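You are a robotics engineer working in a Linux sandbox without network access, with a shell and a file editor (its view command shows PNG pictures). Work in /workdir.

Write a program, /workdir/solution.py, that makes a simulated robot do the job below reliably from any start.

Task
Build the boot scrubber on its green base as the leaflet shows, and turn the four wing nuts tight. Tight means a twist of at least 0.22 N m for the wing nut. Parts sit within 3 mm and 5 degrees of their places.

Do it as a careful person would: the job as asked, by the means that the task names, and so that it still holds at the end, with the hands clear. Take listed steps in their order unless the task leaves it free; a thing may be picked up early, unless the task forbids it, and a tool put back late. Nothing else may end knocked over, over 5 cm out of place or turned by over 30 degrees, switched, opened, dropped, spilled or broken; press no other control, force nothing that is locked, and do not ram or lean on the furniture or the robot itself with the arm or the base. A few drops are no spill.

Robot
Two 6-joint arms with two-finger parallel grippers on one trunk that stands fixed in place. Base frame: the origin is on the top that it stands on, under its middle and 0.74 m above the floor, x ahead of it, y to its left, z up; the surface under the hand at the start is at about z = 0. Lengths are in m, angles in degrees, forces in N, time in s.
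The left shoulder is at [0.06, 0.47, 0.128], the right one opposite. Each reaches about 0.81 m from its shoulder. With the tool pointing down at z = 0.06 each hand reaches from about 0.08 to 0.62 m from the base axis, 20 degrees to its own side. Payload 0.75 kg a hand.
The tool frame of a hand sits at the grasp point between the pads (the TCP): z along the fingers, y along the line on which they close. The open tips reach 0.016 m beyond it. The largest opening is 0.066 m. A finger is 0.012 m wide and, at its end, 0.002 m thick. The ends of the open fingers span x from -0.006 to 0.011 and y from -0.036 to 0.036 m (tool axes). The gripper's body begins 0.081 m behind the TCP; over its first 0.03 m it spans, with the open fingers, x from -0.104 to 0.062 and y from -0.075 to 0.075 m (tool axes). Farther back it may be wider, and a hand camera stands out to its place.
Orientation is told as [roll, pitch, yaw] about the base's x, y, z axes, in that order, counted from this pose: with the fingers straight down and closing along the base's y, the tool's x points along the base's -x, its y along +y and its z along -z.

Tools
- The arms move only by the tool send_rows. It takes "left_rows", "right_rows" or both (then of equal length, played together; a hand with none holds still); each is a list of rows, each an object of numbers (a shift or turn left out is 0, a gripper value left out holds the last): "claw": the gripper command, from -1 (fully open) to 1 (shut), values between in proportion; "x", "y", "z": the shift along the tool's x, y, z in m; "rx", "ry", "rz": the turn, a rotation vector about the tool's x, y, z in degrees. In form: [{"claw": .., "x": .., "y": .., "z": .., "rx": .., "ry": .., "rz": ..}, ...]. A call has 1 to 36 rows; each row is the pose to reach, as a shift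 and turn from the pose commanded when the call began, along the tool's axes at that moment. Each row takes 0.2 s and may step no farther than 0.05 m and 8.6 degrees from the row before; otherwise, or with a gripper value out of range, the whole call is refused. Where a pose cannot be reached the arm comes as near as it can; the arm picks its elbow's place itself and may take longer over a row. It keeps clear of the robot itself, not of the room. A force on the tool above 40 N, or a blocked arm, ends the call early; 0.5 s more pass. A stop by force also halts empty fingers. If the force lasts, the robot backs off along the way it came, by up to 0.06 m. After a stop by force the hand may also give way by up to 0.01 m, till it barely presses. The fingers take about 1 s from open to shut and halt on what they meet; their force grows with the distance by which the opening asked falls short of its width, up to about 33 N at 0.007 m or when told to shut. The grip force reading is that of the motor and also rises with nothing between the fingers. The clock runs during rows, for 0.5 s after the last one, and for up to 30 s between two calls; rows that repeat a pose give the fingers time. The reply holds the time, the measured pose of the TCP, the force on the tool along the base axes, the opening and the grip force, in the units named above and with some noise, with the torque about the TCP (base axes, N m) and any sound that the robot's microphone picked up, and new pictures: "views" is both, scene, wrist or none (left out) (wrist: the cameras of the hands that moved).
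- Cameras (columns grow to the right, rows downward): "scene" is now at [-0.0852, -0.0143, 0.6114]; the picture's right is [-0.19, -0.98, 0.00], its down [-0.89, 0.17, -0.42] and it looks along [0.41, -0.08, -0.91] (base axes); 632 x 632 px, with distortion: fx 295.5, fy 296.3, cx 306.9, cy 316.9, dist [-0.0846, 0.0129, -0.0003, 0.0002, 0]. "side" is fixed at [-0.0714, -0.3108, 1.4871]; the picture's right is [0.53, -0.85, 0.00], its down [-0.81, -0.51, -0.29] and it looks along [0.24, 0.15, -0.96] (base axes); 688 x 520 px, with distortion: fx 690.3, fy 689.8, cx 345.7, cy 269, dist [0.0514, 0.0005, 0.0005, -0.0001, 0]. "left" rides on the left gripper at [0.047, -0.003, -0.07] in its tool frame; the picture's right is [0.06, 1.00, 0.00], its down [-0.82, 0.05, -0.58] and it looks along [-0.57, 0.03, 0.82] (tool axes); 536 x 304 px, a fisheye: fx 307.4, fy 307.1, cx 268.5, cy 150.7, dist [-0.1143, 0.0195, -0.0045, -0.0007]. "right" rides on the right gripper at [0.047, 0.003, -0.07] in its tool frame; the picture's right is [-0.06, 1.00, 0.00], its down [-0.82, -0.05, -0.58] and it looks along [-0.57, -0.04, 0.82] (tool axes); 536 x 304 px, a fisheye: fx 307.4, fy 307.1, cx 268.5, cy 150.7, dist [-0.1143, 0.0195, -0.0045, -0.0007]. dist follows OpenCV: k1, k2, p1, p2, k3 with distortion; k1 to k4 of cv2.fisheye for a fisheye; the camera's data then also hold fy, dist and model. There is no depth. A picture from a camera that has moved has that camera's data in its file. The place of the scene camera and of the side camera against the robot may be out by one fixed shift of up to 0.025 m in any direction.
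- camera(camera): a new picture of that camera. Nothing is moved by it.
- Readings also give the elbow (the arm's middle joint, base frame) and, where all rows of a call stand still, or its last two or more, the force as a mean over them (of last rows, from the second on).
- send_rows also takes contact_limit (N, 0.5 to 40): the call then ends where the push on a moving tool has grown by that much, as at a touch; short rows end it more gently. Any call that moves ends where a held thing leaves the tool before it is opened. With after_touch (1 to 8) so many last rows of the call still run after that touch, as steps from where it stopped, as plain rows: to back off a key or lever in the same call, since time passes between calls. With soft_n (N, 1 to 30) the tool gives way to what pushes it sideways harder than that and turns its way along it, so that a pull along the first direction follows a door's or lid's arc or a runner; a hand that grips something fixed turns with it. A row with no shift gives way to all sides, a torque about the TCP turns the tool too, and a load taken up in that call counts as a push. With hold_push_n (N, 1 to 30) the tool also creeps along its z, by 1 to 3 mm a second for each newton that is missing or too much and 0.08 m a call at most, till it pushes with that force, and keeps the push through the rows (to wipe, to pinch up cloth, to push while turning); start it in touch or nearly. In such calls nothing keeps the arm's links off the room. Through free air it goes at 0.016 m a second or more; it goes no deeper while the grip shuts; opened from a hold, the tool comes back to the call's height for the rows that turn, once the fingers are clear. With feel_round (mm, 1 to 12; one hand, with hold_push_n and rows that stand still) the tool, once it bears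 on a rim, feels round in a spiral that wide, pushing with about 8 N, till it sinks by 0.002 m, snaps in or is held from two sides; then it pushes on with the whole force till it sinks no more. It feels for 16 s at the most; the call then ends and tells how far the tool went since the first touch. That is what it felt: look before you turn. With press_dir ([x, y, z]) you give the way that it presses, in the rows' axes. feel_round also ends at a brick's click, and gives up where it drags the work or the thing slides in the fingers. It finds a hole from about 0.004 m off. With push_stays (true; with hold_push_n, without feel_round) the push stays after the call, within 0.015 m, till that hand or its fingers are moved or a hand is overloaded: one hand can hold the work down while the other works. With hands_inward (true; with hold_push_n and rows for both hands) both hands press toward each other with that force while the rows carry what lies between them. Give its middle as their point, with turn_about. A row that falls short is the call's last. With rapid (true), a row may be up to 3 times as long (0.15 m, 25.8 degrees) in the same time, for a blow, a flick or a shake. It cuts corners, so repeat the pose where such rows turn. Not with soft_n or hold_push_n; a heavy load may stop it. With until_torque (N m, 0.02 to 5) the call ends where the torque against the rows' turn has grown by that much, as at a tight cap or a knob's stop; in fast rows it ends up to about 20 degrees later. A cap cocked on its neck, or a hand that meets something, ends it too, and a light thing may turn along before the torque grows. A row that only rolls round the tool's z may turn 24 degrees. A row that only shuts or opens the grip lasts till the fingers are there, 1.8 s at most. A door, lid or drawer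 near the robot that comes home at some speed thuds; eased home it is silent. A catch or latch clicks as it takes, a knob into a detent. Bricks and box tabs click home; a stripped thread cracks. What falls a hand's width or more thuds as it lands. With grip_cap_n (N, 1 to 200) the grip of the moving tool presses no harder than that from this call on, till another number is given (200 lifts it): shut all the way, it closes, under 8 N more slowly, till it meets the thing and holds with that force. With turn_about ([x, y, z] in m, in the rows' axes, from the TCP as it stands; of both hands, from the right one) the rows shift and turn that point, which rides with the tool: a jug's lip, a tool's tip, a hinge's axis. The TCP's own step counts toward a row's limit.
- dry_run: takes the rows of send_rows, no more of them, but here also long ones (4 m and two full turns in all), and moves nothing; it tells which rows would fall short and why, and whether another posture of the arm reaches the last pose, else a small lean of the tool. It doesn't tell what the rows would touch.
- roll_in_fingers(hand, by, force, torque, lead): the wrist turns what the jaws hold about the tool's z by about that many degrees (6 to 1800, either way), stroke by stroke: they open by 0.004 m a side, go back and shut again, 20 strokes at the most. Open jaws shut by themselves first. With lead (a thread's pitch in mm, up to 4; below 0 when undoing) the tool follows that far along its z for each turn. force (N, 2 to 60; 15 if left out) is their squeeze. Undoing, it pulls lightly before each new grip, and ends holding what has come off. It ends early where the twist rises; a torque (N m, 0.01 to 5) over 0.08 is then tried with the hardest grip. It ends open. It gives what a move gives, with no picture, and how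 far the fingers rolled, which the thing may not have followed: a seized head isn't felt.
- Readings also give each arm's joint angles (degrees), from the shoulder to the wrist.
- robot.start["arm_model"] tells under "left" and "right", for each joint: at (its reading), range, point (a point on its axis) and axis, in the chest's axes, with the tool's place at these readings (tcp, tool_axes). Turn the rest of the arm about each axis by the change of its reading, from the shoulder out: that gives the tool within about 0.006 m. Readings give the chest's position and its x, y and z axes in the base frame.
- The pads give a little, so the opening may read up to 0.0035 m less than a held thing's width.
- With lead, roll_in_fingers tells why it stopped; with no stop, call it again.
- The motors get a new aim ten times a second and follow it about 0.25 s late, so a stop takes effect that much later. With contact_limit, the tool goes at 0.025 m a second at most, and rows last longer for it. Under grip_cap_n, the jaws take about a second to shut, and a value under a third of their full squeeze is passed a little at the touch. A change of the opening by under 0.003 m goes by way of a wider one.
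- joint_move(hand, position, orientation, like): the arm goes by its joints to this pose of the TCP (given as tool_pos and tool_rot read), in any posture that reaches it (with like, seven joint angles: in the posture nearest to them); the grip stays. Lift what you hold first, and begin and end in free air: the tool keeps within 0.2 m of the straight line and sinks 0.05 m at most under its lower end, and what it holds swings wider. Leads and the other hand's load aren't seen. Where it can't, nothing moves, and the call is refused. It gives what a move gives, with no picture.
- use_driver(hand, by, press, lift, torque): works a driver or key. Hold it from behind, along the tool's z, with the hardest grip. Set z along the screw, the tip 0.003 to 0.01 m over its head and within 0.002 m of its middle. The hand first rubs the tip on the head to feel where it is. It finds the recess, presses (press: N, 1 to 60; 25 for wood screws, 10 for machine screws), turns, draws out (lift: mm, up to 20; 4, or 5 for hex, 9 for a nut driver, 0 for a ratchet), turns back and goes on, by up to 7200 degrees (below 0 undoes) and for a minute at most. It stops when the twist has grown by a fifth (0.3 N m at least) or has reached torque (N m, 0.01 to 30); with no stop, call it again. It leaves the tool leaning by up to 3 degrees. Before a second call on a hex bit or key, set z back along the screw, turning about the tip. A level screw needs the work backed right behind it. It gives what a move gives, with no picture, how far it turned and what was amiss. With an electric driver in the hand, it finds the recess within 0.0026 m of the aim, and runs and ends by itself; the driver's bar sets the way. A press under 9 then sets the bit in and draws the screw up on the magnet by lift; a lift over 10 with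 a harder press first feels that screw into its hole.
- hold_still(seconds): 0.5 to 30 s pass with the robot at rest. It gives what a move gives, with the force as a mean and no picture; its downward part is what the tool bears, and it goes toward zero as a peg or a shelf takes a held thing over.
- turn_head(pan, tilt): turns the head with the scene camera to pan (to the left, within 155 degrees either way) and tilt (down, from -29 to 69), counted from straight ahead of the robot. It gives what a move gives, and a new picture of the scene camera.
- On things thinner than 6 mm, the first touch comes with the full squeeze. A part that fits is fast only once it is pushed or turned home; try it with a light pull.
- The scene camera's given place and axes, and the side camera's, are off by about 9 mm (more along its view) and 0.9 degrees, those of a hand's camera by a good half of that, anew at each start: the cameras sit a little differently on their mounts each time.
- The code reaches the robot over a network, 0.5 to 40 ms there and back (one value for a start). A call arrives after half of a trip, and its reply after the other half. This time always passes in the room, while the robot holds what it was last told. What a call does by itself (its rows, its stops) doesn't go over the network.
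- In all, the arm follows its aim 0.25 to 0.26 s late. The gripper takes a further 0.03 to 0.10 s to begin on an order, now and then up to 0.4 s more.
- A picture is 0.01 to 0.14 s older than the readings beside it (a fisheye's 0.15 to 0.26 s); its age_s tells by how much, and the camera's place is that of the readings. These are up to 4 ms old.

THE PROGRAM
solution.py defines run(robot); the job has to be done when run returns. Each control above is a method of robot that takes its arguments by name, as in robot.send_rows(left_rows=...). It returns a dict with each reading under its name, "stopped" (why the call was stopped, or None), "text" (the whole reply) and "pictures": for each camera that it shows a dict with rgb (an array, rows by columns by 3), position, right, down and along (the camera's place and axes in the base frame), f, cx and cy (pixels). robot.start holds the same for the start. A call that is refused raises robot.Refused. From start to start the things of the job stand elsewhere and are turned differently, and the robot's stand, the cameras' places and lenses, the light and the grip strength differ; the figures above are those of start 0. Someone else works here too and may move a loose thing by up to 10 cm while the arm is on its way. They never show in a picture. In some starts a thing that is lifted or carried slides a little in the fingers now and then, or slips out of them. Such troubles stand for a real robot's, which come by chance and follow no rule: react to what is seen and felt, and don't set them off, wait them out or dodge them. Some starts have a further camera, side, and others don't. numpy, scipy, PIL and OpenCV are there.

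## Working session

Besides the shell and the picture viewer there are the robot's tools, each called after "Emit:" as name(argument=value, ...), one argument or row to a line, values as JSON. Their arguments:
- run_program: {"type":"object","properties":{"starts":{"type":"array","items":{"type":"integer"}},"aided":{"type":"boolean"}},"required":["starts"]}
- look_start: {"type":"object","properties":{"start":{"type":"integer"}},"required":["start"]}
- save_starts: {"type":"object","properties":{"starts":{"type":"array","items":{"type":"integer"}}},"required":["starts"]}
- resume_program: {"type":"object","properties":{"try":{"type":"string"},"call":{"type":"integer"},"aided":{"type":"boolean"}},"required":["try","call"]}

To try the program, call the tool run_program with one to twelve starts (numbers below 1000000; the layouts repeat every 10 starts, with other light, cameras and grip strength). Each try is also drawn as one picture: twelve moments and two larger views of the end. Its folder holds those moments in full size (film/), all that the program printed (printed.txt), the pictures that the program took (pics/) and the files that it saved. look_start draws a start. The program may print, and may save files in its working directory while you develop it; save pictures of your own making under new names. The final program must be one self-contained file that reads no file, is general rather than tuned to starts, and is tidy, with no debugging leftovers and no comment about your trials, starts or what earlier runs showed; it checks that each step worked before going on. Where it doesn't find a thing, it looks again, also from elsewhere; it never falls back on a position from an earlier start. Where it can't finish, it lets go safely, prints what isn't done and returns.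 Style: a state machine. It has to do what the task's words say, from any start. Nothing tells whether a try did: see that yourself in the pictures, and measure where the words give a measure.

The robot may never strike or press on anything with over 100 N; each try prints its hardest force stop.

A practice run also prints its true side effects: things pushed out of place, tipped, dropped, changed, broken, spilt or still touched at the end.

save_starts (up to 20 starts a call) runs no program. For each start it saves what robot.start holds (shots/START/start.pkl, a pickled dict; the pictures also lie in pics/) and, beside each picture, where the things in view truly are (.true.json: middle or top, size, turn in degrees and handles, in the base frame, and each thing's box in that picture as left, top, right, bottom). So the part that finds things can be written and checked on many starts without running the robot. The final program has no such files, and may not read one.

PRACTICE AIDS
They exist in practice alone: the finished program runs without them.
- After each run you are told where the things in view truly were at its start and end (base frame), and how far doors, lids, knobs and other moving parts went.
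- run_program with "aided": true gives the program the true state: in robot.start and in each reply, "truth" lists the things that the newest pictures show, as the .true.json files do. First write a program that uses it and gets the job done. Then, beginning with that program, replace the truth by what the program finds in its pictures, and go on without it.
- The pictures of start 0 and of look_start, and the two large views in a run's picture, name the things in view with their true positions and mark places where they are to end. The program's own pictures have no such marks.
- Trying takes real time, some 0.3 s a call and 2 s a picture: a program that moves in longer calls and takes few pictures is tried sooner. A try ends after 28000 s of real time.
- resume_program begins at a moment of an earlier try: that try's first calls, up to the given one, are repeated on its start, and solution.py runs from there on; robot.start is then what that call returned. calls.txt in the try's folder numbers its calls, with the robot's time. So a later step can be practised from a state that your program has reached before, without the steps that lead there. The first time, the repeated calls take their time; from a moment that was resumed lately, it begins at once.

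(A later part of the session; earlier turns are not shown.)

Emit:
run_program(
  starts=[50,51,52,53,54,55,56,57,58,59],
)

```text
start 50: the program ran to its end; ended at 465 s after 161 calls; force stops 0; side effects: none; picture: runs/022_start50/film.png
truly, at the start (base frame, m): black sole brush middle [0.486, -0.126, 0.023], turned 177.0 degrees; red sole brush middle [0.396, 0.086, 0.023], turned -38.0 degrees; red sole brush middle [0.234, 0.274, 0.023], turned -96.0 degrees; black sole brush middle [0.109, 0.128, 0.023], turned -109.0 degrees; scraper bar middle [0.256, 0.362, 0.016], turned 6.0 degrees; yellow side brush middle [0.295, -0.352, 0.02], turned -97.0 degrees; cover strip middle [0.222, -0.554, 0.018], turned -90.0 degrees; scraper bar middle [0.512, 0.106, 0.016], turned -90.0 degrees; yellow side brush middle [0.292, -0.454, 0.02], turned -85.0 degrees; cover strip middle [0.221, -0.612, 0.018], turned -90.0 degrees; spacer tube middle [0.577, -0.102, 0.018], turned -14.0 degrees; spacer tube middle [0.473, -0.248, 0.018], turned -33.0 degrees; spacer tube middle [0.394, -0.606, 0.018], turned 157.0 degrees; spacer tube middle [0.416, -0.373, 0.018], turned -97.0 degrees; wing nut middle [0.275, -0.673, 0.01], turned 61.0 degrees; wing nut middle [0.44, -0.165, 0.01], turned 98.0 degrees
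truly, at the end (base frame, m): black sole brush middle [0.486, -0.126, 0.023], turned 177.0 degrees; red sole brush middle [0.396, 0.086, 0.023], turned -38.0 degrees; red sole brush middle [0.234, 0.274, 0.023], turned -96.0 degrees; black sole brush middle [0.109, 0.128, 0.023], turned -109.0 degrees; scraper bar middle [0.256, 0.362, 0.016], turned 6.0 degrees; yellow side brush middle [0.295, -0.352, 0.02], turned -97.0 degrees; cover strip middle [0.222, -0.554, 0.018], turned -90.0 degrees; scraper bar middle [0.512, 0.106, 0.016], turned -90.0 degrees; yellow side brush middle [0.292, -0.454, 0.02], turned -85.0 degrees; cover strip middle [0.221, -0.612, 0.018], turned -90.0 degrees; spacer tube middle [0.577, -0.102, 0.018], turned -14.0 degrees; spacer tube middle [0.473, -0.248, 0.018], turned -33.0 degrees; spacer tube middle [0.394, -0.606, 0.018], turned 157.0 degrees; spacer tube middle [0.416, -0.373, 0.018], turned -97.0 degrees; wing nut middle [0.275, -0.673, 0.01], turned 61.0 degrees; wing nut middle [0.44, -0.165, 0.01], turned 98.0 degrees
setback in grasp: the red sole brush has been moved
setback in grasp: the red sole brush has been moved
setback in grasp: the red sole brush has been moved
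setback in grasp: the red sole brush has been moved
setback in grasp: the red sole brush has been moved
setback in grasp: the red sole brush has been moved
setback in grasp: the red sole brush has been moved
setback in grasp: the red sole brush has been moved
setback in grasp: the red sole brush has been moved
not done: 2 x red sole brush, 2 x black sole brush, 2 x scraper bar, 4 x spacer tube, 2 x side brush, 2 x cover strip, 4 x wing nut
t 465 calls 161

start 51: the program ran to its end; ended at 2466 s after 1112 calls; force stops 0; side effects: none; picture: runs/022_start51/film.png
truly, at the start (base frame, m): black sole brush middle [0.148, 0.286, 0.023], turned 95.0 degrees; red sole brush middle [0.165, 0.352, 0.023], turned -83.0 degrees; red sole brush middle [0.53, 0.387, 0.023], turned -26.0 degrees; black sole brush middle [0.3, 0.488, 0.023], turned 154.0 degrees; scraper bar middle [0.394, 0.448, 0.016], turned -92.0 degrees; yellow side brush middle [0.211, -0.095, 0.02], turned -83.0 degrees; cover strip middle [0.281, -0.276, 0.018], turned -94.0 degrees; scraper bar middle [0.446, 0.361, 0.016], turned -90.0 degrees; yellow side brush middle [0.178, -0.195, 0.02], turned -87.0 degrees; cover strip middle [0.277, -0.334, 0.018], turned -94.0 degrees; spacer tube middle [0.53, 0.131, 0.018], turned -151.0 degrees; spacer tube middle [0.393, -0.042, 0.018], turned 160.0 degrees; spacer tube middle [0.444, -0.161, 0.018], turned -4.0 degrees; spacer tube middle [0.433, -0.435, 0.018], turned 7.0 degrees; wing nut middle [0.405, 0.2, 0.01], turned 149.0 degrees; wing nut middle [0.442, 0.072, 0.01], turned -124.0 degrees
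truly, at the end (base frame, m): black sole brush middle [0.263, 0.171, 0.032], turned 90.0 degrees; red sole brush middle [0.264, 0.079, 0.032], turned -90.0 degrees; red sole brush middle [0.264, 0.125, 0.032], turned -89.0 degrees; black sole brush middle [0.264, 0.032, 0.032], turned 90.0 degrees; scraper bar middle [0.331, 0.101, 0.041], turned 90.0 degrees; yellow side brush middle [0.265, 0.004, 0.084], turned 90.0 degrees; cover strip middle [0.262, 0.214, 0.108], turned 90.0 degrees; scraper bar middle [0.196, 0.1, 0.041], turned -89.0 degrees; yellow side brush middle [0.262, 0.199, 0.084], turned -90.0 degrees; cover strip middle [0.264, -0.011, 0.108], turned -90.0 degrees; spacer tube middle [0.197, -0.011, 0.047], turned -138.0 degrees; spacer tube middle [0.195, 0.213, 0.047], turned -8.0 degrees; spacer tube middle [0.332, -0.01, 0.047], turned 92.0 degrees; wing nut middle [0.196, -0.011, 0.122], turned -165.0 degrees; wing nut middle [0.331, 0.214, 0.122], turned 53.0 degrees; wing nut middle [0.195, 0.213, 0.122], turned -130.0 degrees
setback in grasp: the red sole brush has slipped out
setback in grasp: the side brush has slipped out
the boot scrubber is built and its wing nuts are tight
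t 2466 calls 1109

start 52: the program ran to its end; ended at 3002 s after 1273 calls; force stops 0; side effects: none; picture: runs/022_start52/film.png
truly, at the start (base frame, m): black sole brush middle [0.303, 0.144, 0.023], turned -98.0 degrees; red sole brush middle [0.294, 0.226, 0.023], turned -108.0 degrees; red sole brush middle [0.301, 0.322, 0.023], turned 85.0 degrees; black sole brush middle [0.688, 0.126, 0.023], turned -32.0 degrees; scraper bar middle [0.409, 0.429, 0.016], turned 160.0 degrees; yellow side brush middle [0.278, -0.247, 0.02], turned -100.0 degrees; cover strip middle [0.284, -0.45, 0.018], turned -84.0 degrees; scraper bar middle [0.476, 0.212, 0.016], turned -73.0 degrees; yellow side brush middle [0.305, -0.345, 0.02], turned -90.0 degrees; cover strip middle [0.29, -0.508, 0.018], turned -84.0 degrees; spacer tube middle [0.513, -0.173, 0.018], turned 136.0 degrees; spacer tube middle [0.423, -0.311, 0.018], turned 72.0 degrees; spacer tube middle [0.389, -0.57, 0.018], turned 145.0 degrees; spacer tube middle [0.471, -0.42, 0.018], turned -47.0 degrees; wing nut middle [0.476, -0.349, 0.01], turned -19.0 degrees; wing nut middle [0.42, -0.473, 0.01], turned 36.0 degrees
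truly, at the end (base frame, m): black sole brush middle [0.314, 0.036, 0.032], turned -94.0 degrees; red sole brush middle [0.309, -0.056, 0.032], turned -94.0 degrees; red sole brush middle [0.311, -0.01, 0.032], turned 86.0 degrees; black sole brush middle [0.306, -0.102, 0.032], turned 86.0 degrees; scraper bar middle [0.242, -0.028, 0.041], turned -93.0 degrees; yellow side brush middle [0.304, -0.13, 0.084], turned 86.0 degrees; cover strip middle [0.303, -0.145, 0.108], turned -94.0 degrees; scraper bar middle [0.378, -0.037, 0.041], turned 86.0 degrees; yellow side brush middle [0.316, 0.065, 0.084], turned -94.0 degrees; cover strip middle [0.318, 0.079, 0.108], turned 86.0 degrees; spacer tube middle [0.37, -0.149, 0.047], turned 139.0 degrees; spacer tube middle [0.235, -0.141, 0.047], turned 79.0 degrees; spacer tube middle [0.385, 0.074, 0.047], turned -69.0 degrees; spacer tube middle [0.25, 0.083, 0.047], turned 13.0 degrees; wing nut middle [0.371, -0.149, 0.122], turned 142.0 degrees; wing nut middle [0.235, -0.14, 0.122], turned 175.0 degrees
setback in run_down: the fingers did not close on the wing nut
setback in grasp: the wing nut has been moved
setback in grasp: the fingers did not get down
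setback in search: no wing nut is found that can be taken
setback in search: no wing nut is found that can be taken
setback in search: no wing nut is found that can be taken
setback in choose: no part gets to its seat
setback in search: no wing nut is found that can be taken
setback in search: no wing nut is found that can be taken
setback in search: no wing nut is found that can be taken
setback in search: no wing nut is found that can be taken
setback in choose: no part gets to its seat
not done: 1 x wing nut
t 3002 calls 1273

start 53: the program ran to its end; ended at 2637 s after 1146 calls; force stops 0; side effects: none; picture: runs/022_start53/film.png
truly, at the start (base frame, m): black sole brush middle [0.261, 0.346, 0.023], turned -88.0 degrees; red sole brush middle [0.553, 0.172, 0.023], turned 53.0 degrees; red sole brush middle [0.284, 0.593, 0.023], turned 51.0 degrees; black sole brush middle [0.268, 0.452, 0.023], turned -72.0 degrees; scraper bar middle [0.426, 0.481, 0.016], turned -93.0 degrees; yellow side brush middle [0.333, -0.06, 0.02], turned -90.0 degrees; cover strip middle [0.185, -0.235, 0.018], turned -79.0 degrees; scraper bar middle [0.572, 0.393, 0.016], turned -128.0 degrees; yellow side brush middle [0.31, -0.15, 0.02], turned -87.0 degrees; cover strip middle [0.196, -0.292, 0.018], turned -79.0 degrees; spacer tube middle [0.506, 0.023, 0.018], turned -90.0 degrees; spacer tube middle [0.513, -0.163, 0.018], turned -108.0 degrees; spacer tube middle [0.368, -0.269, 0.018], turned 147.0 degrees; spacer tube middle [0.385, -0.337, 0.018], turned 119.0 degrees; wing nut middle [0.505, -0.068, 0.01], turned 110.0 degrees; wing nut middle [0.382, -0.215, 0.01], turned 0.0 degrees
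truly, at the end (base frame, m): black sole brush middle [0.315, 0.22, 0.032], turned -90.0 degrees; red sole brush middle [0.314, 0.174, 0.032], turned 91.0 degrees; red sole brush middle [0.315, 0.128, 0.032], turned 90.0 degrees; black sole brush middle [0.315, 0.082, 0.032], turned -90.0 degrees; scraper bar middle [0.247, 0.15, 0.041], turned -90.0 degrees; yellow side brush middle [0.314, 0.248, 0.084], turned -90.0 degrees; cover strip middle [0.314, 0.262, 0.108], turned 90.0 degrees; scraper bar middle [0.382, 0.152, 0.041], turned 91.0 degrees; yellow side brush middle [0.315, 0.053, 0.084], turned 91.0 degrees; cover strip middle [0.315, 0.039, 0.108], turned -90.0 degrees; spacer tube middle [0.382, 0.263, 0.047], turned -64.0 degrees; spacer tube middle [0.383, 0.039, 0.047], turned -68.0 degrees; spacer tube middle [0.247, 0.038, 0.047], turned 170.0 degrees; spacer tube middle [0.246, 0.263, 0.047], turned -148.0 degrees; wing nut middle [0.382, 0.263, 0.122], turned 90.0 degrees; wing nut middle [0.246, 0.262, 0.122], turned -7.0 degrees
setback in inspect: the right arm cannot get out of the way
setback in verify: the cover strip is not seen in its seat
setback in search: no wing nut is found that can be taken
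the boot scrubber is built and its wing nuts are tight
t 2637 calls 1146

start 54: the program ran to its end; ended at 2497 s after 1216 calls; force stops 0; side effects: none; picture: runs/022_start54/film.png
truly, at the start (base frame, m): black sole brush middle [0.104, 0.138, 0.023], turned 119.0 degrees; red sole brush middle [0.225, 0.322, 0.023], turned -89.0 degrees; red sole brush middle [0.272, 0.457, 0.023], turned 84.0 degrees; black sole brush middle [0.279, 0.392, 0.023], turned -92.0 degrees; scraper bar middle [0.434, 0.372, 0.016], turned -85.0 degrees; yellow side brush middle [0.265, -0.132, 0.02], turned -90.0 degrees; cover strip middle [0.335, -0.323, 0.018], turned -91.0 degrees; scraper bar middle [0.619, 0.281, 0.016], turned 135.0 degrees; yellow side brush middle [0.271, -0.233, 0.02], turned -103.0 degrees; cover strip middle [0.334, -0.381, 0.018], turned -91.0 degrees; spacer tube middle [0.471, 0.144, 0.018], turned 128.0 degrees; spacer tube middle [0.578, 0.055, 0.018], turned 95.0 degrees; spacer tube middle [0.494, -0.173, 0.018], turned 62.0 degrees; spacer tube middle [0.48, -0.354, 0.018], turned -64.0 degrees; wing nut middle [0.576, 0.134, 0.01], turned 7.0 degrees; wing nut middle [0.465, -0.007, 0.01], turned 90.0 degrees
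truly, at the end (base frame, m): black sole brush middle [0.315, 0.12, 0.032], turned -90.0 degrees; red sole brush middle [0.315, 0.028, 0.032], turned -90.0 degrees; red sole brush middle [0.315, 0.074, 0.032], turned 90.0 degrees; black sole brush middle [0.314, -0.019, 0.032], turned -90.0 degrees; scraper bar middle [0.248, 0.05, 0.041], turned -90.0 degrees; yellow side brush middle [0.315, -0.048, 0.084], turned 90.0 degrees; cover strip middle [0.134, 0.005, 0.004], turned 1.0 degrees; scraper bar middle [0.384, 0.05, 0.041], turned 90.0 degrees; yellow side brush middle [0.316, 0.148, 0.084], turned -90.0 degrees; cover strip middle [0.315, -0.062, 0.108], turned -90.0 degrees; spacer tube middle [0.383, 0.163, 0.047], turned 163.0 degrees; spacer tube middle [0.247, 0.163, 0.047], turned 83.0 degrees; spacer tube middle [0.383, -0.062, 0.047], turned 81.0 degrees; spacer tube middle [0.247, -0.062, 0.047], turned -8.0 degrees; wing nut middle [0.576, 0.134, 0.01], turned 7.0 degrees; wing nut middle [0.465, -0.007, 0.01], turned 90.0 degrees
setback in grasp: the red sole brush has been moved
setback in grasp: the red sole brush has been moved
setback in lower: the red sole brush stuck on its way down
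setback in align: the scraper bar does not go on
setback in align: the scraper bar does not go on
setback in grasp: the spacer tube has been moved
setback in grasp: the cover strip has been moved
setback in grasp: the cover strip has been moved
setback in grasp: the cover strip has been moved
setback in grasp: the cover strip has been moved
setback in grasp: the cover strip has been moved
setback in search: no cover strip is found that can be taken
setback in choose: no part gets to its seat
setback in grasp: the cover strip has been moved
setback in grasp: the cover strip has been moved
not done: 1 x cover strip, 4 x wing nut
t 2497 calls 1216

start 55: the program ran to its end; ended at 2455 s after 1068 calls; force stops 0; side effects: none; picture: runs/022_start55/film.png
truly, at the start (base frame, m): black sole brush middle [0.151, 0.228, 0.023], turned -98.0 degrees; red sole brush middle [0.247, 0.297, 0.023], turned 97.0 degrees; red sole brush middle [0.348, 0.502, 0.023], turned -42.0 degrees; black sole brush middle [0.222, 0.379, 0.023], turned -75.0 degrees; scraper bar middle [0.458, 0.348, 0.016], turned -93.0 degrees; yellow side brush middle [0.299, -0.148, 0.02], turned -92.0 degrees; cover strip middle [0.176, -0.249, 0.018], turned -73.0 degrees; scraper bar middle [0.55, 0.357, 0.016], turned 79.0 degrees; yellow side brush middle [0.387, -0.252, 0.02], turned -86.0 degrees; cover strip middle [0.192, -0.305, 0.018], turned -73.0 degrees; spacer tube middle [0.481, 0.067, 0.018], turned -49.0 degrees; spacer tube middle [0.586, 0.081, 0.018], turned -92.0 degrees; spacer tube middle [0.504, -0.082, 0.018], turned -160.0 degrees; spacer tube middle [0.531, 0.022, 0.018], turned 39.0 degrees; wing nut middle [0.463, -0.076, 0.01], turned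 -92.0 degrees; wing nut middle [0.47, 0.122, 0.01], turned 93.0 degrees
truly, at the end (base frame, m): black sole brush middle [0.315, 0.12, 0.032], turned -90.0 degrees; red sole brush middle [0.314, 0.028, 0.032], turned 90.0 degrees; red sole brush middle [0.315, 0.074, 0.032], turned -90.0 degrees; black sole brush middle [0.314, -0.019, 0.032], turned -90.0 degrees; scraper bar middle [0.247, 0.05, 0.041], turned -90.0 degrees; yellow side brush middle [0.315, -0.047, 0.084], turned 90.0 degrees; cover strip middle [0.315, 0.162, 0.108], turned 90.0 degrees; scraper bar middle [0.382, 0.05, 0.041], turned 90.0 degrees; yellow side brush middle [0.315, 0.148, 0.084], turned -90.0 degrees; cover strip middle [0.315, -0.062, 0.108], turned -90.0 degrees; spacer tube middle [0.383, 0.162, 0.047], turned -162.0 degrees; spacer tube middle [0.383, -0.061, 0.047], turned 170.0 degrees; spacer tube middle [0.247, -0.061, 0.047], turned -134.0 degrees; spacer tube middle [0.247, 0.163, 0.047], turned 7.0 degrees; wing nut middle [0.247, 0.162, 0.122], turned -124.0 degrees; wing nut middle [0.383, 0.162, 0.122], turned -125.0 degrees
the boot scrubber is built and its wing nuts are tight
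t 2456 calls 1068

start 56: the program ran to its end; ended at 2713 s after 1230 calls; force stops 0; side effects: none; picture: runs/022_start56/film.png
truly, at the start (base frame, m): black sole brush middle [0.371, 0.341, 0.023], turned 83.0 degrees; red sole brush middle [0.381, 0.41, 0.023], turned -92.0 degrees; red sole brush middle [0.242, 0.615, 0.023], turned -123.0 degrees; black sole brush middle [0.394, 0.491, 0.023], turned -101.0 degrees; scraper bar middle [0.619, 0.249, 0.016], turned 1.0 degrees; yellow side brush middle [0.299, -0.05, 0.02], turned -85.0 degrees; cover strip middle [0.302, -0.229, 0.018], turned -88.0 degrees; scraper bar middle [0.571, 0.446, 0.016], turned 105.0 degrees; yellow side brush middle [0.34, -0.14, 0.02], turned -91.0 degrees; cover strip middle [0.304, -0.287, 0.018], turned -88.0 degrees; spacer tube middle [0.519, -0.141, 0.018], turned -98.0 degrees; spacer tube middle [0.421, -0.236, 0.018], turned 126.0 degrees; spacer tube middle [0.456, -0.028, 0.018], turned -111.0 degrees; spacer tube middle [0.451, -0.319, 0.018], turned -135.0 degrees; wing nut middle [0.375, -0.366, 0.01], turned -128.0 degrees; wing nut middle [0.488, -0.244, 0.01], turned -45.0 degrees
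truly, at the end (base frame, m): black sole brush middle [0.314, 0.22, 0.032], turned 90.0 degrees; red sole brush middle [0.314, 0.174, 0.032], turned -90.0 degrees; red sole brush middle [0.315, 0.127, 0.032], turned -90.0 degrees; black sole brush middle [0.315, 0.081, 0.032], turned -90.0 degrees; scraper bar middle [0.246, 0.15, 0.041], turned -90.0 degrees; yellow side brush middle [0.313, 0.247, 0.084], turned -90.0 degrees; cover strip middle [0.314, 0.262, 0.108], turned 90.0 degrees; scraper bar middle [0.383, 0.15, 0.041], turned 90.0 degrees; yellow side brush middle [0.314, 0.053, 0.084], turned 90.0 degrees; cover strip middle [0.314, 0.038, 0.108], turned -90.0 degrees; spacer tube middle [0.246, 0.262, 0.047], turned 10.0 degrees; spacer tube middle [0.382, 0.263, 0.047], turned -135.0 degrees; spacer tube middle [0.247, 0.038, 0.047], turned -119.0 degrees; spacer tube middle [0.383, 0.039, 0.047], turned -104.0 degrees; wing nut middle [0.247, 0.038, 0.122], turned -170.0 degrees; wing nut middle [0.245, 0.262, 0.122], turned -126.0 degrees
setback in align: the scraper bar has slid too far in the fingers
setback in align: the spacer tube has slid too far in the fingers
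setback in align: the spacer tube has slid too far in the fingers
the boot scrubber is built and its wing nuts are tight
t 2712 calls 1230

start 57: the program ran to its end; ended at 871 s after 382 calls; force stops 0; side effects: none; picture: runs/022_start57/film.png
truly, at the start (base frame, m): black sole brush middle [0.443, 0.384, 0.023], turned 177.0 degrees; red sole brush middle [0.563, 0.312, 0.023], turned 169.0 degrees; red sole brush middle [0.322, 0.497, 0.023], turned -97.0 degrees; black sole brush middle [0.307, 0.317, 0.023], turned -84.0 degrees; scraper bar middle [0.221, 0.598, 0.016], turned 18.0 degrees; yellow side brush middle [0.32, -0.085, 0.02], turned -92.0 degrees; cover strip middle [0.28, -0.302, 0.018], turned -114.0 degrees; scraper bar middle [0.493, 0.456, 0.016], turned 91.0 degrees; yellow side brush middle [0.263, -0.181, 0.02], turned -97.0 degrees; cover strip middle [0.256, -0.354, 0.018], turned -114.0 degrees; spacer tube middle [0.472, -0.1, 0.018], turned -44.0 degrees; spacer tube middle [0.415, -0.313, 0.018], turned 75.0 degrees; spacer tube middle [0.566, 0.12, 0.018], turned 169.0 degrees; spacer tube middle [0.477, -0.371, 0.018], turned 164.0 degrees; wing nut middle [0.489, 0.174, 0.01], turned -100.0 degrees; wing nut middle [0.389, -0.177, 0.01], turned 146.0 degrees
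truly, at the end (base frame, m): black sole brush middle [0.315, 0.031, 0.032], turned -90.0 degrees; red sole brush middle [0.315, 0.077, 0.032], turned -90.0 degrees; red sole brush middle [0.315, 0.124, 0.032], turned -90.0 degrees; black sole brush middle [0.316, 0.169, 0.032], turned -90.0 degrees; scraper bar middle [0.221, 0.598, 0.016], turned 18.0 degrees; yellow side brush middle [0.32, -0.085, 0.02], turned -92.0 degrees; cover strip middle [0.28, -0.302, 0.018], turned -114.0 degrees; scraper bar middle [0.247, 0.1, 0.041], turned -90.0 degrees; yellow side brush middle [0.263, -0.181, 0.02], turned -97.0 degrees; cover strip middle [0.256, -0.354, 0.018], turned -114.0 degrees; spacer tube middle [0.472, -0.1, 0.018], turned -44.0 degrees; spacer tube middle [0.415, -0.313, 0.018], turned 75.0 degrees; spacer tube middle [0.566, 0.12, 0.018], turned 169.0 degrees; spacer tube middle [0.477, -0.371, 0.018], turned 164.0 degrees; wing nut middle [0.489, 0.174, 0.01], turned -100.0 degrees; wing nut middle [0.389, -0.177, 0.01], turned 146.0 degrees
setback in search: no scraper bar is found that can be taken
setback in search: no scraper bar is found that can be taken
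setback in search: no scraper bar is found that can be taken
setback in choose: no part gets to its seat
setback in search: no scraper bar is found that can be taken
setback in search: no scraper bar is found that can be taken
setback in search: no scraper bar is found that can be taken
setback in choose: no part gets to its seat
setback in search: no scraper bar is found that can be taken
not done: 1 x scraper bar, 4 x spacer tube, 2 x side brush, 2 x cover strip, 4 x wing nut
t 871 calls 382

start 58: the program ran to its end; ended at 1007 s after 420 calls; force stops 0; side effects: none; picture: runs/022_start58/film.png
truly, at the start (base frame, m): black sole brush middle [0.238, 0.037, 0.023], turned -74.0 degrees; red sole brush middle [0.422, 0.221, 0.023], turned 1.0 degrees; red sole brush middle [0.101, 0.263, 0.023], turned 133.0 degrees; black sole brush middle [0.289, 0.185, 0.023], turned -91.0 degrees; scraper bar middle [0.489, 0.11, 0.016], turned -100.0 degrees; yellow side brush middle [0.264, -0.351, 0.02], turned -81.0 degrees; cover strip middle [0.305, -0.526, 0.018], turned -90.0 degrees; scraper bar middle [0.583, 0.052, 0.016], turned -99.0 degrees; yellow side brush middle [0.31, -0.453, 0.02], turned -95.0 degrees; cover strip middle [0.305, -0.584, 0.018], turned -90.0 degrees; spacer tube middle [0.454, -0.49, 0.018], turned -96.0 degrees; spacer tube middle [0.472, -0.353, 0.018], turned -6.0 degrees; spacer tube middle [0.423, -0.322, 0.018], turned -29.0 degrees; spacer tube middle [0.169, -0.577, 0.018], turned 129.0 degrees; wing nut middle [0.438, -0.444, 0.01], turned 176.0 degrees; wing nut middle [0.526, -0.115, 0.01], turned 38.0 degrees
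truly, at the end (base frame, m): black sole brush middle [0.316, -0.219, 0.032], turned -90.0 degrees; red sole brush middle [0.316, -0.172, 0.032], turned -90.0 degrees; red sole brush middle [0.316, -0.127, 0.032], turned 90.0 degrees; black sole brush middle [0.315, -0.051, 0.022], turned -90.0 degrees; scraper bar middle [0.489, 0.11, 0.016], turned -100.0 degrees; yellow side brush middle [0.264, -0.351, 0.02], turned -81.0 degrees; cover strip middle [0.305, -0.526, 0.018], turned -90.0 degrees; scraper bar middle [0.583, 0.052, 0.016], turned -99.0 degrees; yellow side brush middle [0.31, -0.453, 0.02], turned -95.0 degrees; cover strip middle [0.305, -0.584, 0.018], turned -90.0 degrees; spacer tube middle [0.454, -0.49, 0.018], turned -96.0 degrees; spacer tube middle [0.472, -0.353, 0.018], turned -6.0 degrees; spacer tube middle [0.423, -0.322, 0.018], turned -29.0 degrees; spacer tube middle [0.169, -0.577, 0.018], turned 129.0 degrees; wing nut middle [0.438, -0.444, 0.01], turned 176.0 degrees; wing nut middle [0.526, -0.115, 0.01], turned 38.0 degrees
setback in bring: the right arm was stopped on its way
setback in search: no black sole brush is found that can be taken
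setback in search: no black sole brush is found that can be taken
setback in search: no black sole brush is found that can be taken
setback in choose: no part gets to its seat
setback in search: no black sole brush is found that can be taken
setback in search: no black sole brush is found that can be taken
setback in search: no black sole brush is found that can be taken
setback in choose: no part gets to its seat
setback in search: no black sole brush is found that can be taken
not done: 1 x black sole brush, 2 x scraper bar, 4 x spacer tube, 2 x side brush, 2 x cover strip, 4 x wing nut
t 1007 calls 420

start 59: the program ran to its end; ended at 2330 s after 1105 calls; force stops 0; side effects: none; picture: runs/022_start59/film.png
truly, at the start (base frame, m): black sole brush middle [0.333, 0.247, 0.023], turned -94.0 degrees; red sole brush middle [0.246, 0.317, 0.023], turned -88.0 degrees; red sole brush middle [0.282, 0.503, 0.023], turned 53.0 degrees; black sole brush middle [0.316, 0.406, 0.023], turned 94.0 degrees; scraper bar middle [0.46, 0.376, 0.016], turned -90.0 degrees; yellow side brush middle [0.341, -0.141, 0.02], turned 92.0 degrees; cover strip middle [0.301, -0.323, 0.018], turned -90.0 degrees; scraper bar middle [0.598, 0.319, 0.016], turned -98.0 degrees; yellow side brush middle [0.275, -0.241, 0.02], turned 82.0 degrees; cover strip middle [0.301, -0.381, 0.018], turned -90.0 degrees; spacer tube middle [0.588, 0.06, 0.018], turned 65.0 degrees; spacer tube middle [0.463, -0.069, 0.018], turned -168.0 degrees; spacer tube middle [0.257, -0.447, 0.018], turned 78.0 degrees; spacer tube middle [0.468, 0.015, 0.018], turned 57.0 degrees; wing nut middle [0.492, 0.108, 0.01], turned 45.0 degrees; wing nut middle [0.5, 0.059,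 0.01], turned 168.0 degrees
truly, at the end (base frame, m): black sole brush middle [0.315, 0.12, 0.032], turned -90.0 degrees; red sole brush middle [0.314, 0.074, 0.032], turned -90.0 degrees; red sole brush middle [0.315, 0.027, 0.032], turned 90.0 degrees; black sole brush middle [0.315, -0.019, 0.032], turned 90.0 degrees; scraper bar middle [0.246, 0.05, 0.041], turned -89.0 degrees; yellow side brush middle [0.316, -0.047, 0.084], turned 90.0 degrees; cover strip middle [0.314, 0.162, 0.108], turned 90.0 degrees; scraper bar middle [0.383, 0.051, 0.041], turned 90.0 degrees; yellow side brush middle [0.314, 0.148, 0.084], turned -90.0 degrees; cover strip middle [0.315, -0.062, 0.108], turned -90.0 degrees; spacer tube middle [0.382, 0.163, 0.047], turned 56.0 degrees; spacer tube middle [0.247, -0.062, 0.047], turned -137.0 degrees; spacer tube middle [0.383, -0.061, 0.047], turned 128.0 degrees; spacer tube middle [0.246, 0.162, 0.047], turned 65.0 degrees; wing nut middle [0.382, 0.163, 0.122], turned 69.0 degrees; wing nut middle [0.246, 0.162, 0.122], turned -127.0 degrees
the boot scrubber is built and its wing nuts are tight
t 2330 calls 1105
```

```bash
cd /workdir; ls; ls runs | tail -20; wc -l src/*.py
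```

```text
dev
pics
runs
shots
solution.py
src
src_020
src_022
start0
v
020_start33
020_start34
020_start35
020_start36
020_start38
020_start39
021_start41
021_start42
021_start46
021_start48
022_start50
022_start51
022_start52
022_start53
022_start54
022_start55
022_start56
022_start57
022_start58
022_start59
    84 src/a_head.py
    51 src/b_kinematics.py
   121 src/c_solids.py
   268 src/d_vision.py
    64 src/e_parts.py
   140 src/f_search.py
   195 src/g_arm.py
   115 src/h_kinds.py
   185 src/i_bench.py
   311 src/j_cell.py
   159 src/k_plan.py
   519 src/m_job.py
  2212 total
```

```bash
cd /workdir; cat src/i_bench.py
```

```text
# ---------------------------------------------------------------- what is known of the bench

WALL, LEAST_SUPPORT = 0.765, 0.3
ROOM = [Body([box((-100, 900), (-900, 900), (-23, -3), TABLE, False),
              box((WALL / MM, 800), (-900, 900), (0, 700), CLUTTER, False)], pose()), Body(POLE, pose())]


class Bench:
    def __init__(self):
        self.base, self.leaflet, self.racks, self.parts, self.ruled_out = None, [], [], [], []
        self.head_shift, self.head_turn = np.zeros(3), np.eye(3)
        self.unexplained, self.upset = np.zeros((0, 3)), set()

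    def bodies(self, without=None):
        return ([self.base] * (self.base is not None) + self.leaflet + self.racks
                + [part for part in self.parts if part is not without])

    def seated(self):
        return [part for part in self.parts if part.seat is not None]

    def loose(self, kind):
        return [part for part in self.parts if part.kind is kind and part.seat is None]

    def free_seats(self, kind):
        taken = [part.seat for part in self.parts if part.kind is kind]
        return [seat for seat in range(len(kind.seats)) if seat not in taken]

    def seat_frame(self, kind, seat):
        return self.base.frame @ kind.seats[seat]

    def find_base(self, view):
        """Finds the base in a picture whose camera is not yet known well. True if it is there."""
        score, frame = Ground([view]).best(BASE_PATTERN, FEET)
        if score < 0.5:
            return False
        base = Body(BASE, flat_pose(*frame[:3, 3], wrap(yaw_of(frame), np.pi)))
        support = fit([(view, base, [base])], [Belief([base], 0.02, np.array([2, 2, 5]) * DEG)], (8, 5, 3, 2))
        if share(support) < 0.4:
            return False
        self.base = Body(BASE, flat_pose(*base.frame[:2, 3], FEET, yaw_of(base.frame)))
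        view.frame = self.base.frame @ inverse(base.frame) @ view.frame
        return True

    def learn_head(self, view):
        self.head_shift, self.head_turn = view.eye - view.given[:3, 3], view.given[:3, :3].T @ view.frame[:3, :3]

    def place_head(self, view):
        """Finds the pose of the head's camera. Returns the support that the base gives to it."""
        view.frame = pose(view.given[:3, 3] + self.head_shift, view.given[:3, :3] @ self.head_turn)
        built = [self.base] + self.seated()
        return fit([(view, self.base, built)], [Belief([view], 4 * MM, 0.4 * DEG)], (4, 3, 2))

    def track_base(self, view, reach, step):
        """Looks for the base within reach of its place, and moves it there with all that is on it."""
        built, start = [self.base] + self.seated(), self.base.frame
        search_pose([(view, self.base, built)], start, (reach, reach, 0, 0, 0, reach / 0.2), (step,) * 5 + (step / 0.12,))
        for part in built[1:]:
            part.frame = self.base.frame @ inverse(start) @ part.frame
        belief = Belief(built, (step, step, 1e-5), (1e-4, 1e-4, step / 0.12))
        return share(fit([(view, self.base, built)], [belief], (4, 3, 2)))

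    def find_leaflet(self, views):
        score, frame = Ground(views).best(LEAFLET_PATTERN, yaws=np.arange(-44, 45, 2) * DEG)
        if score > 0.5:
            self.leaflet = [Body(LEAFLET, frame)]
            fit([(view, *self.leaflet, self.leaflet) for view in views],
                [Belief(self.leaflet, (0.015, 0.015, 1e-4), np.array([0.1, 1, 4]) * DEG)], (8, 5, 3))

    def rule_out(self, part):
        """Forgets a part that is not where it was thought to be."""
        self.parts.remove(part)
        self.ruled_out.append(part)

    def postures(self, kind):
        return [posture for posture in kind.postures if kind in self.upset or not posture.fallen]

    def take_stock(self, views, whole_table=True):
        """Finds the loose parts. Wide pictures replace what was known of them, near ones add to it."""
        former = [part for part in self.parts if part.seat is None and whole_table]
        self.parts = [part for part in self.parts if part not in former]
        ground = Ground(views)
        ground.explain(self.leaflet + ROOM[1:], 4)
        if whole_table:
            ground.crop_to_table()
        ground.explain([self.base] + self.parts)
        for kind in SEARCH_ORDER:
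            wanted = len(self.free_seats(kind))
            while 0 < wanted and len(self.loose(kind)) < wanted + 2 * (kind is NUT):
                postures = self.postures(kind)[:1 if kind is NUT else None]
                score, frame, posture = max(((*ground.best(posture.pattern, posture.level), posture)
                                             for posture in postures), key=lambda match: match[0])
                if score < posture.least_score * (1 if whole_table else 0.85):
                    break
                part = Part(kind, frame @ posture.rest)
                ground.explain([part])
                if not part.is_among(self.ruled_out, 0.015) and part.corners()[:, 0].max() < WALL:
                    self.parts.append(part)
            for part in former:
                if part.kind is kind and len(self.loose(kind)) < wanted and not part.is_among(self.parts, 0.03):
                    self.parts.append(part)
        if not self.racks and len(self.loose(STRIP)) == 2:
            self.racks = [Body(RACK, flattened(part.frame)) for part in self.loose(STRIP)]
        if whole_table:
            strange = ~np.isin(ground.layer(4 * MM), (TABLE, CLUTTER, PAPER)).reshape(ground.shape)
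            cells = ground.cells[ndimage.binary_opening(strange, np.ones((3, 3))).ravel()]
            self.unexplained = np.c_[cells, np.zeros(len(cells))]

    def still_there(self, view, part):
        """Checks a part's measured place in a picture from close above it, and refines it."""
        scene, start = self.bodies(), part.frame
        sightings, small = [(view, part, scene)], len(part.kind.holes) == 1
        if small:
            search_pose(sightings, pose(start[:3, 3]), (3 * MM, 3 * MM, 0, 0, 0, 24 * DEG), (0.75 * MM,) * 5 + (2 * DEG,))
        belief = Belief([part], np.array([1, 1, 0.5]) * MM, np.array([0.1, 0.1, 4 if small else 1]) * DEG,
                        pose(part.frame[:3, 3]))
        support = fit(sightings, [belief], (3, 2) if small else (8, 5, 3, 2))
        steel = part.kind in (BAR, NUT)
        if (share(support) > 0.3 and norm(gap(part.frame, start)[:3]) < 5 * MM
                and (steel or agreement(view, part, scene) > 0.2)):
            return True
        part.frame = start
        return False

    def try_posture(self, view, part, posture, flat):
        """Fits the part in a posture near a flat pose. Returns the support that it finds, and its pose."""
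        kind, trial = part.kind, Part(part.kind, flat @ posture.rest)
        sightings = [(view, trial, self.bodies(part) + [trial])]
        span, swing = (0.012, 15 * DEG) if len(kind.holes) == 1 else (0.012, 1.4 * posture.pattern.yaw_step)
        search_pose(sightings, flat, (span, span, 0, 0, 0, swing * (kind is not SPACER or posture.fallen)),
                    (1.2 * MM,) * 5 + (swing / 4,))
        pivot = trial.frame @ inverse(posture.rest)
        belief = Belief([trial], np.array([3, 3, 1]) * MM, (posture.wobble, 0.3 * DEG, 6 * DEG), pivot)
        return share(fit(sightings, [belief], (6, 4, 3, 2))), trial.frame

    def pinpoint(self, view, part):
        """Measures a loose part in a hand's picture. False if it is not near its place."""
        kind, centre = part.kind, part.frame[:3, 3]
        radius = 0.06 if kind in self.upset else 0.03
        ground = Ground([view], centre, radius + 0.17, 2 * MM)
        alike = (kind, BLACK_SOLE) if kind is SPACER else (kind,)
        ground.explain([body for body in self.bodies(part) if getattr(body, "kind", kind) in alike], 0)
        trials = []
        for posture in self.postures(kind):
            reach = radius + norm(posture.pattern.anchor)
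            score, flat = ground.best(posture.pattern, posture.level, lambda cells: norm(cells - centre[:2]) < reach)
            if score < 0.7 * posture.least_score or norm(flat[:2, 3] - centre[:2]) > radius:
                if kind is not BAR or posture.fallen:
                    continue
                flat = flattened(part.frame)
            trials += [self.try_posture(view, part, posture, flat @ flat_pose(0, 0, 0, yaw)) for yaw in posture.yaws]
        support, frame = max(trials, key=lambda pair: pair[0], default=(0, None))
        if support >= LEAST_SUPPORT:
            part.frame = frame
        return support >= LEAST_SUPPORT

    def find_on_pegs(self, view, part, target):
        """Looks for the part anywhere between its seat and the tops of its pegs. True if it is there."""
        kind, scene = part.kind, self.bodies(part)
        travel = kind.peg + self.base.frame[2, 3] - target[2, 3]
        belief = Belief([view], 1 * MM, 0.2 * DEG)
        fit([(view, self.base, scene)], [belief], (4, 3, 2))
        trials = []
        for height, yaw in itertools.product(np.arange(0, travel, 0.008), kind.postures[0].yaws if kind is NUT else [0]):
            trial = Part(kind, target @ flat_pose(0, 0, height, yaw))
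            sightings = [(view, trial, scene + [trial])]
            search_pose(sightings, trial.frame, (0, 0, 0.005, 0, 5 * DEG * (len(kind.holes) > 1), 15 * DEG * (kind is NUT)),
                        (1, 1, MM, 1, 0.7 * DEG, 4 * DEG))
            belief = Belief([trial], np.array([0.5, 0.5, 2]) * MM, np.array([1, 1, 6 if kind is NUT else 0.3]) * DEG)
            trials.append((share(fit(sightings, [belief], (4, 3, 2))), trial.frame))
        support, frame = max(trials, key=lambda pair: pair[0])
        if support >= 0.5:
            part.frame = frame
        return support >= 0.5

    def free_spots(self):
        """Places on the table that are clear of all known things, with the room around each."""
        spots = np.array(list(itertools.product(np.arange(0.08, 0.5, 0.02), np.arange(-0.4, 0.41, 0.025), [0.0])))
        room = np.full(len(spots), np.inf)
        for solid, back, wire in Crowd(self.bodies() + ROOM[1:]).pieces:
            room = np.minimum(room, solid.distance(carry(back, spots + Z * max(wire[:, 2].min(), 0))))
        if len(self.unexplained):
            room = np.minimum(room, norm(spots[:, None] - self.unexplained[::3]).min(1))
        return spots[room > 0.035], room[room > 0.035]
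```

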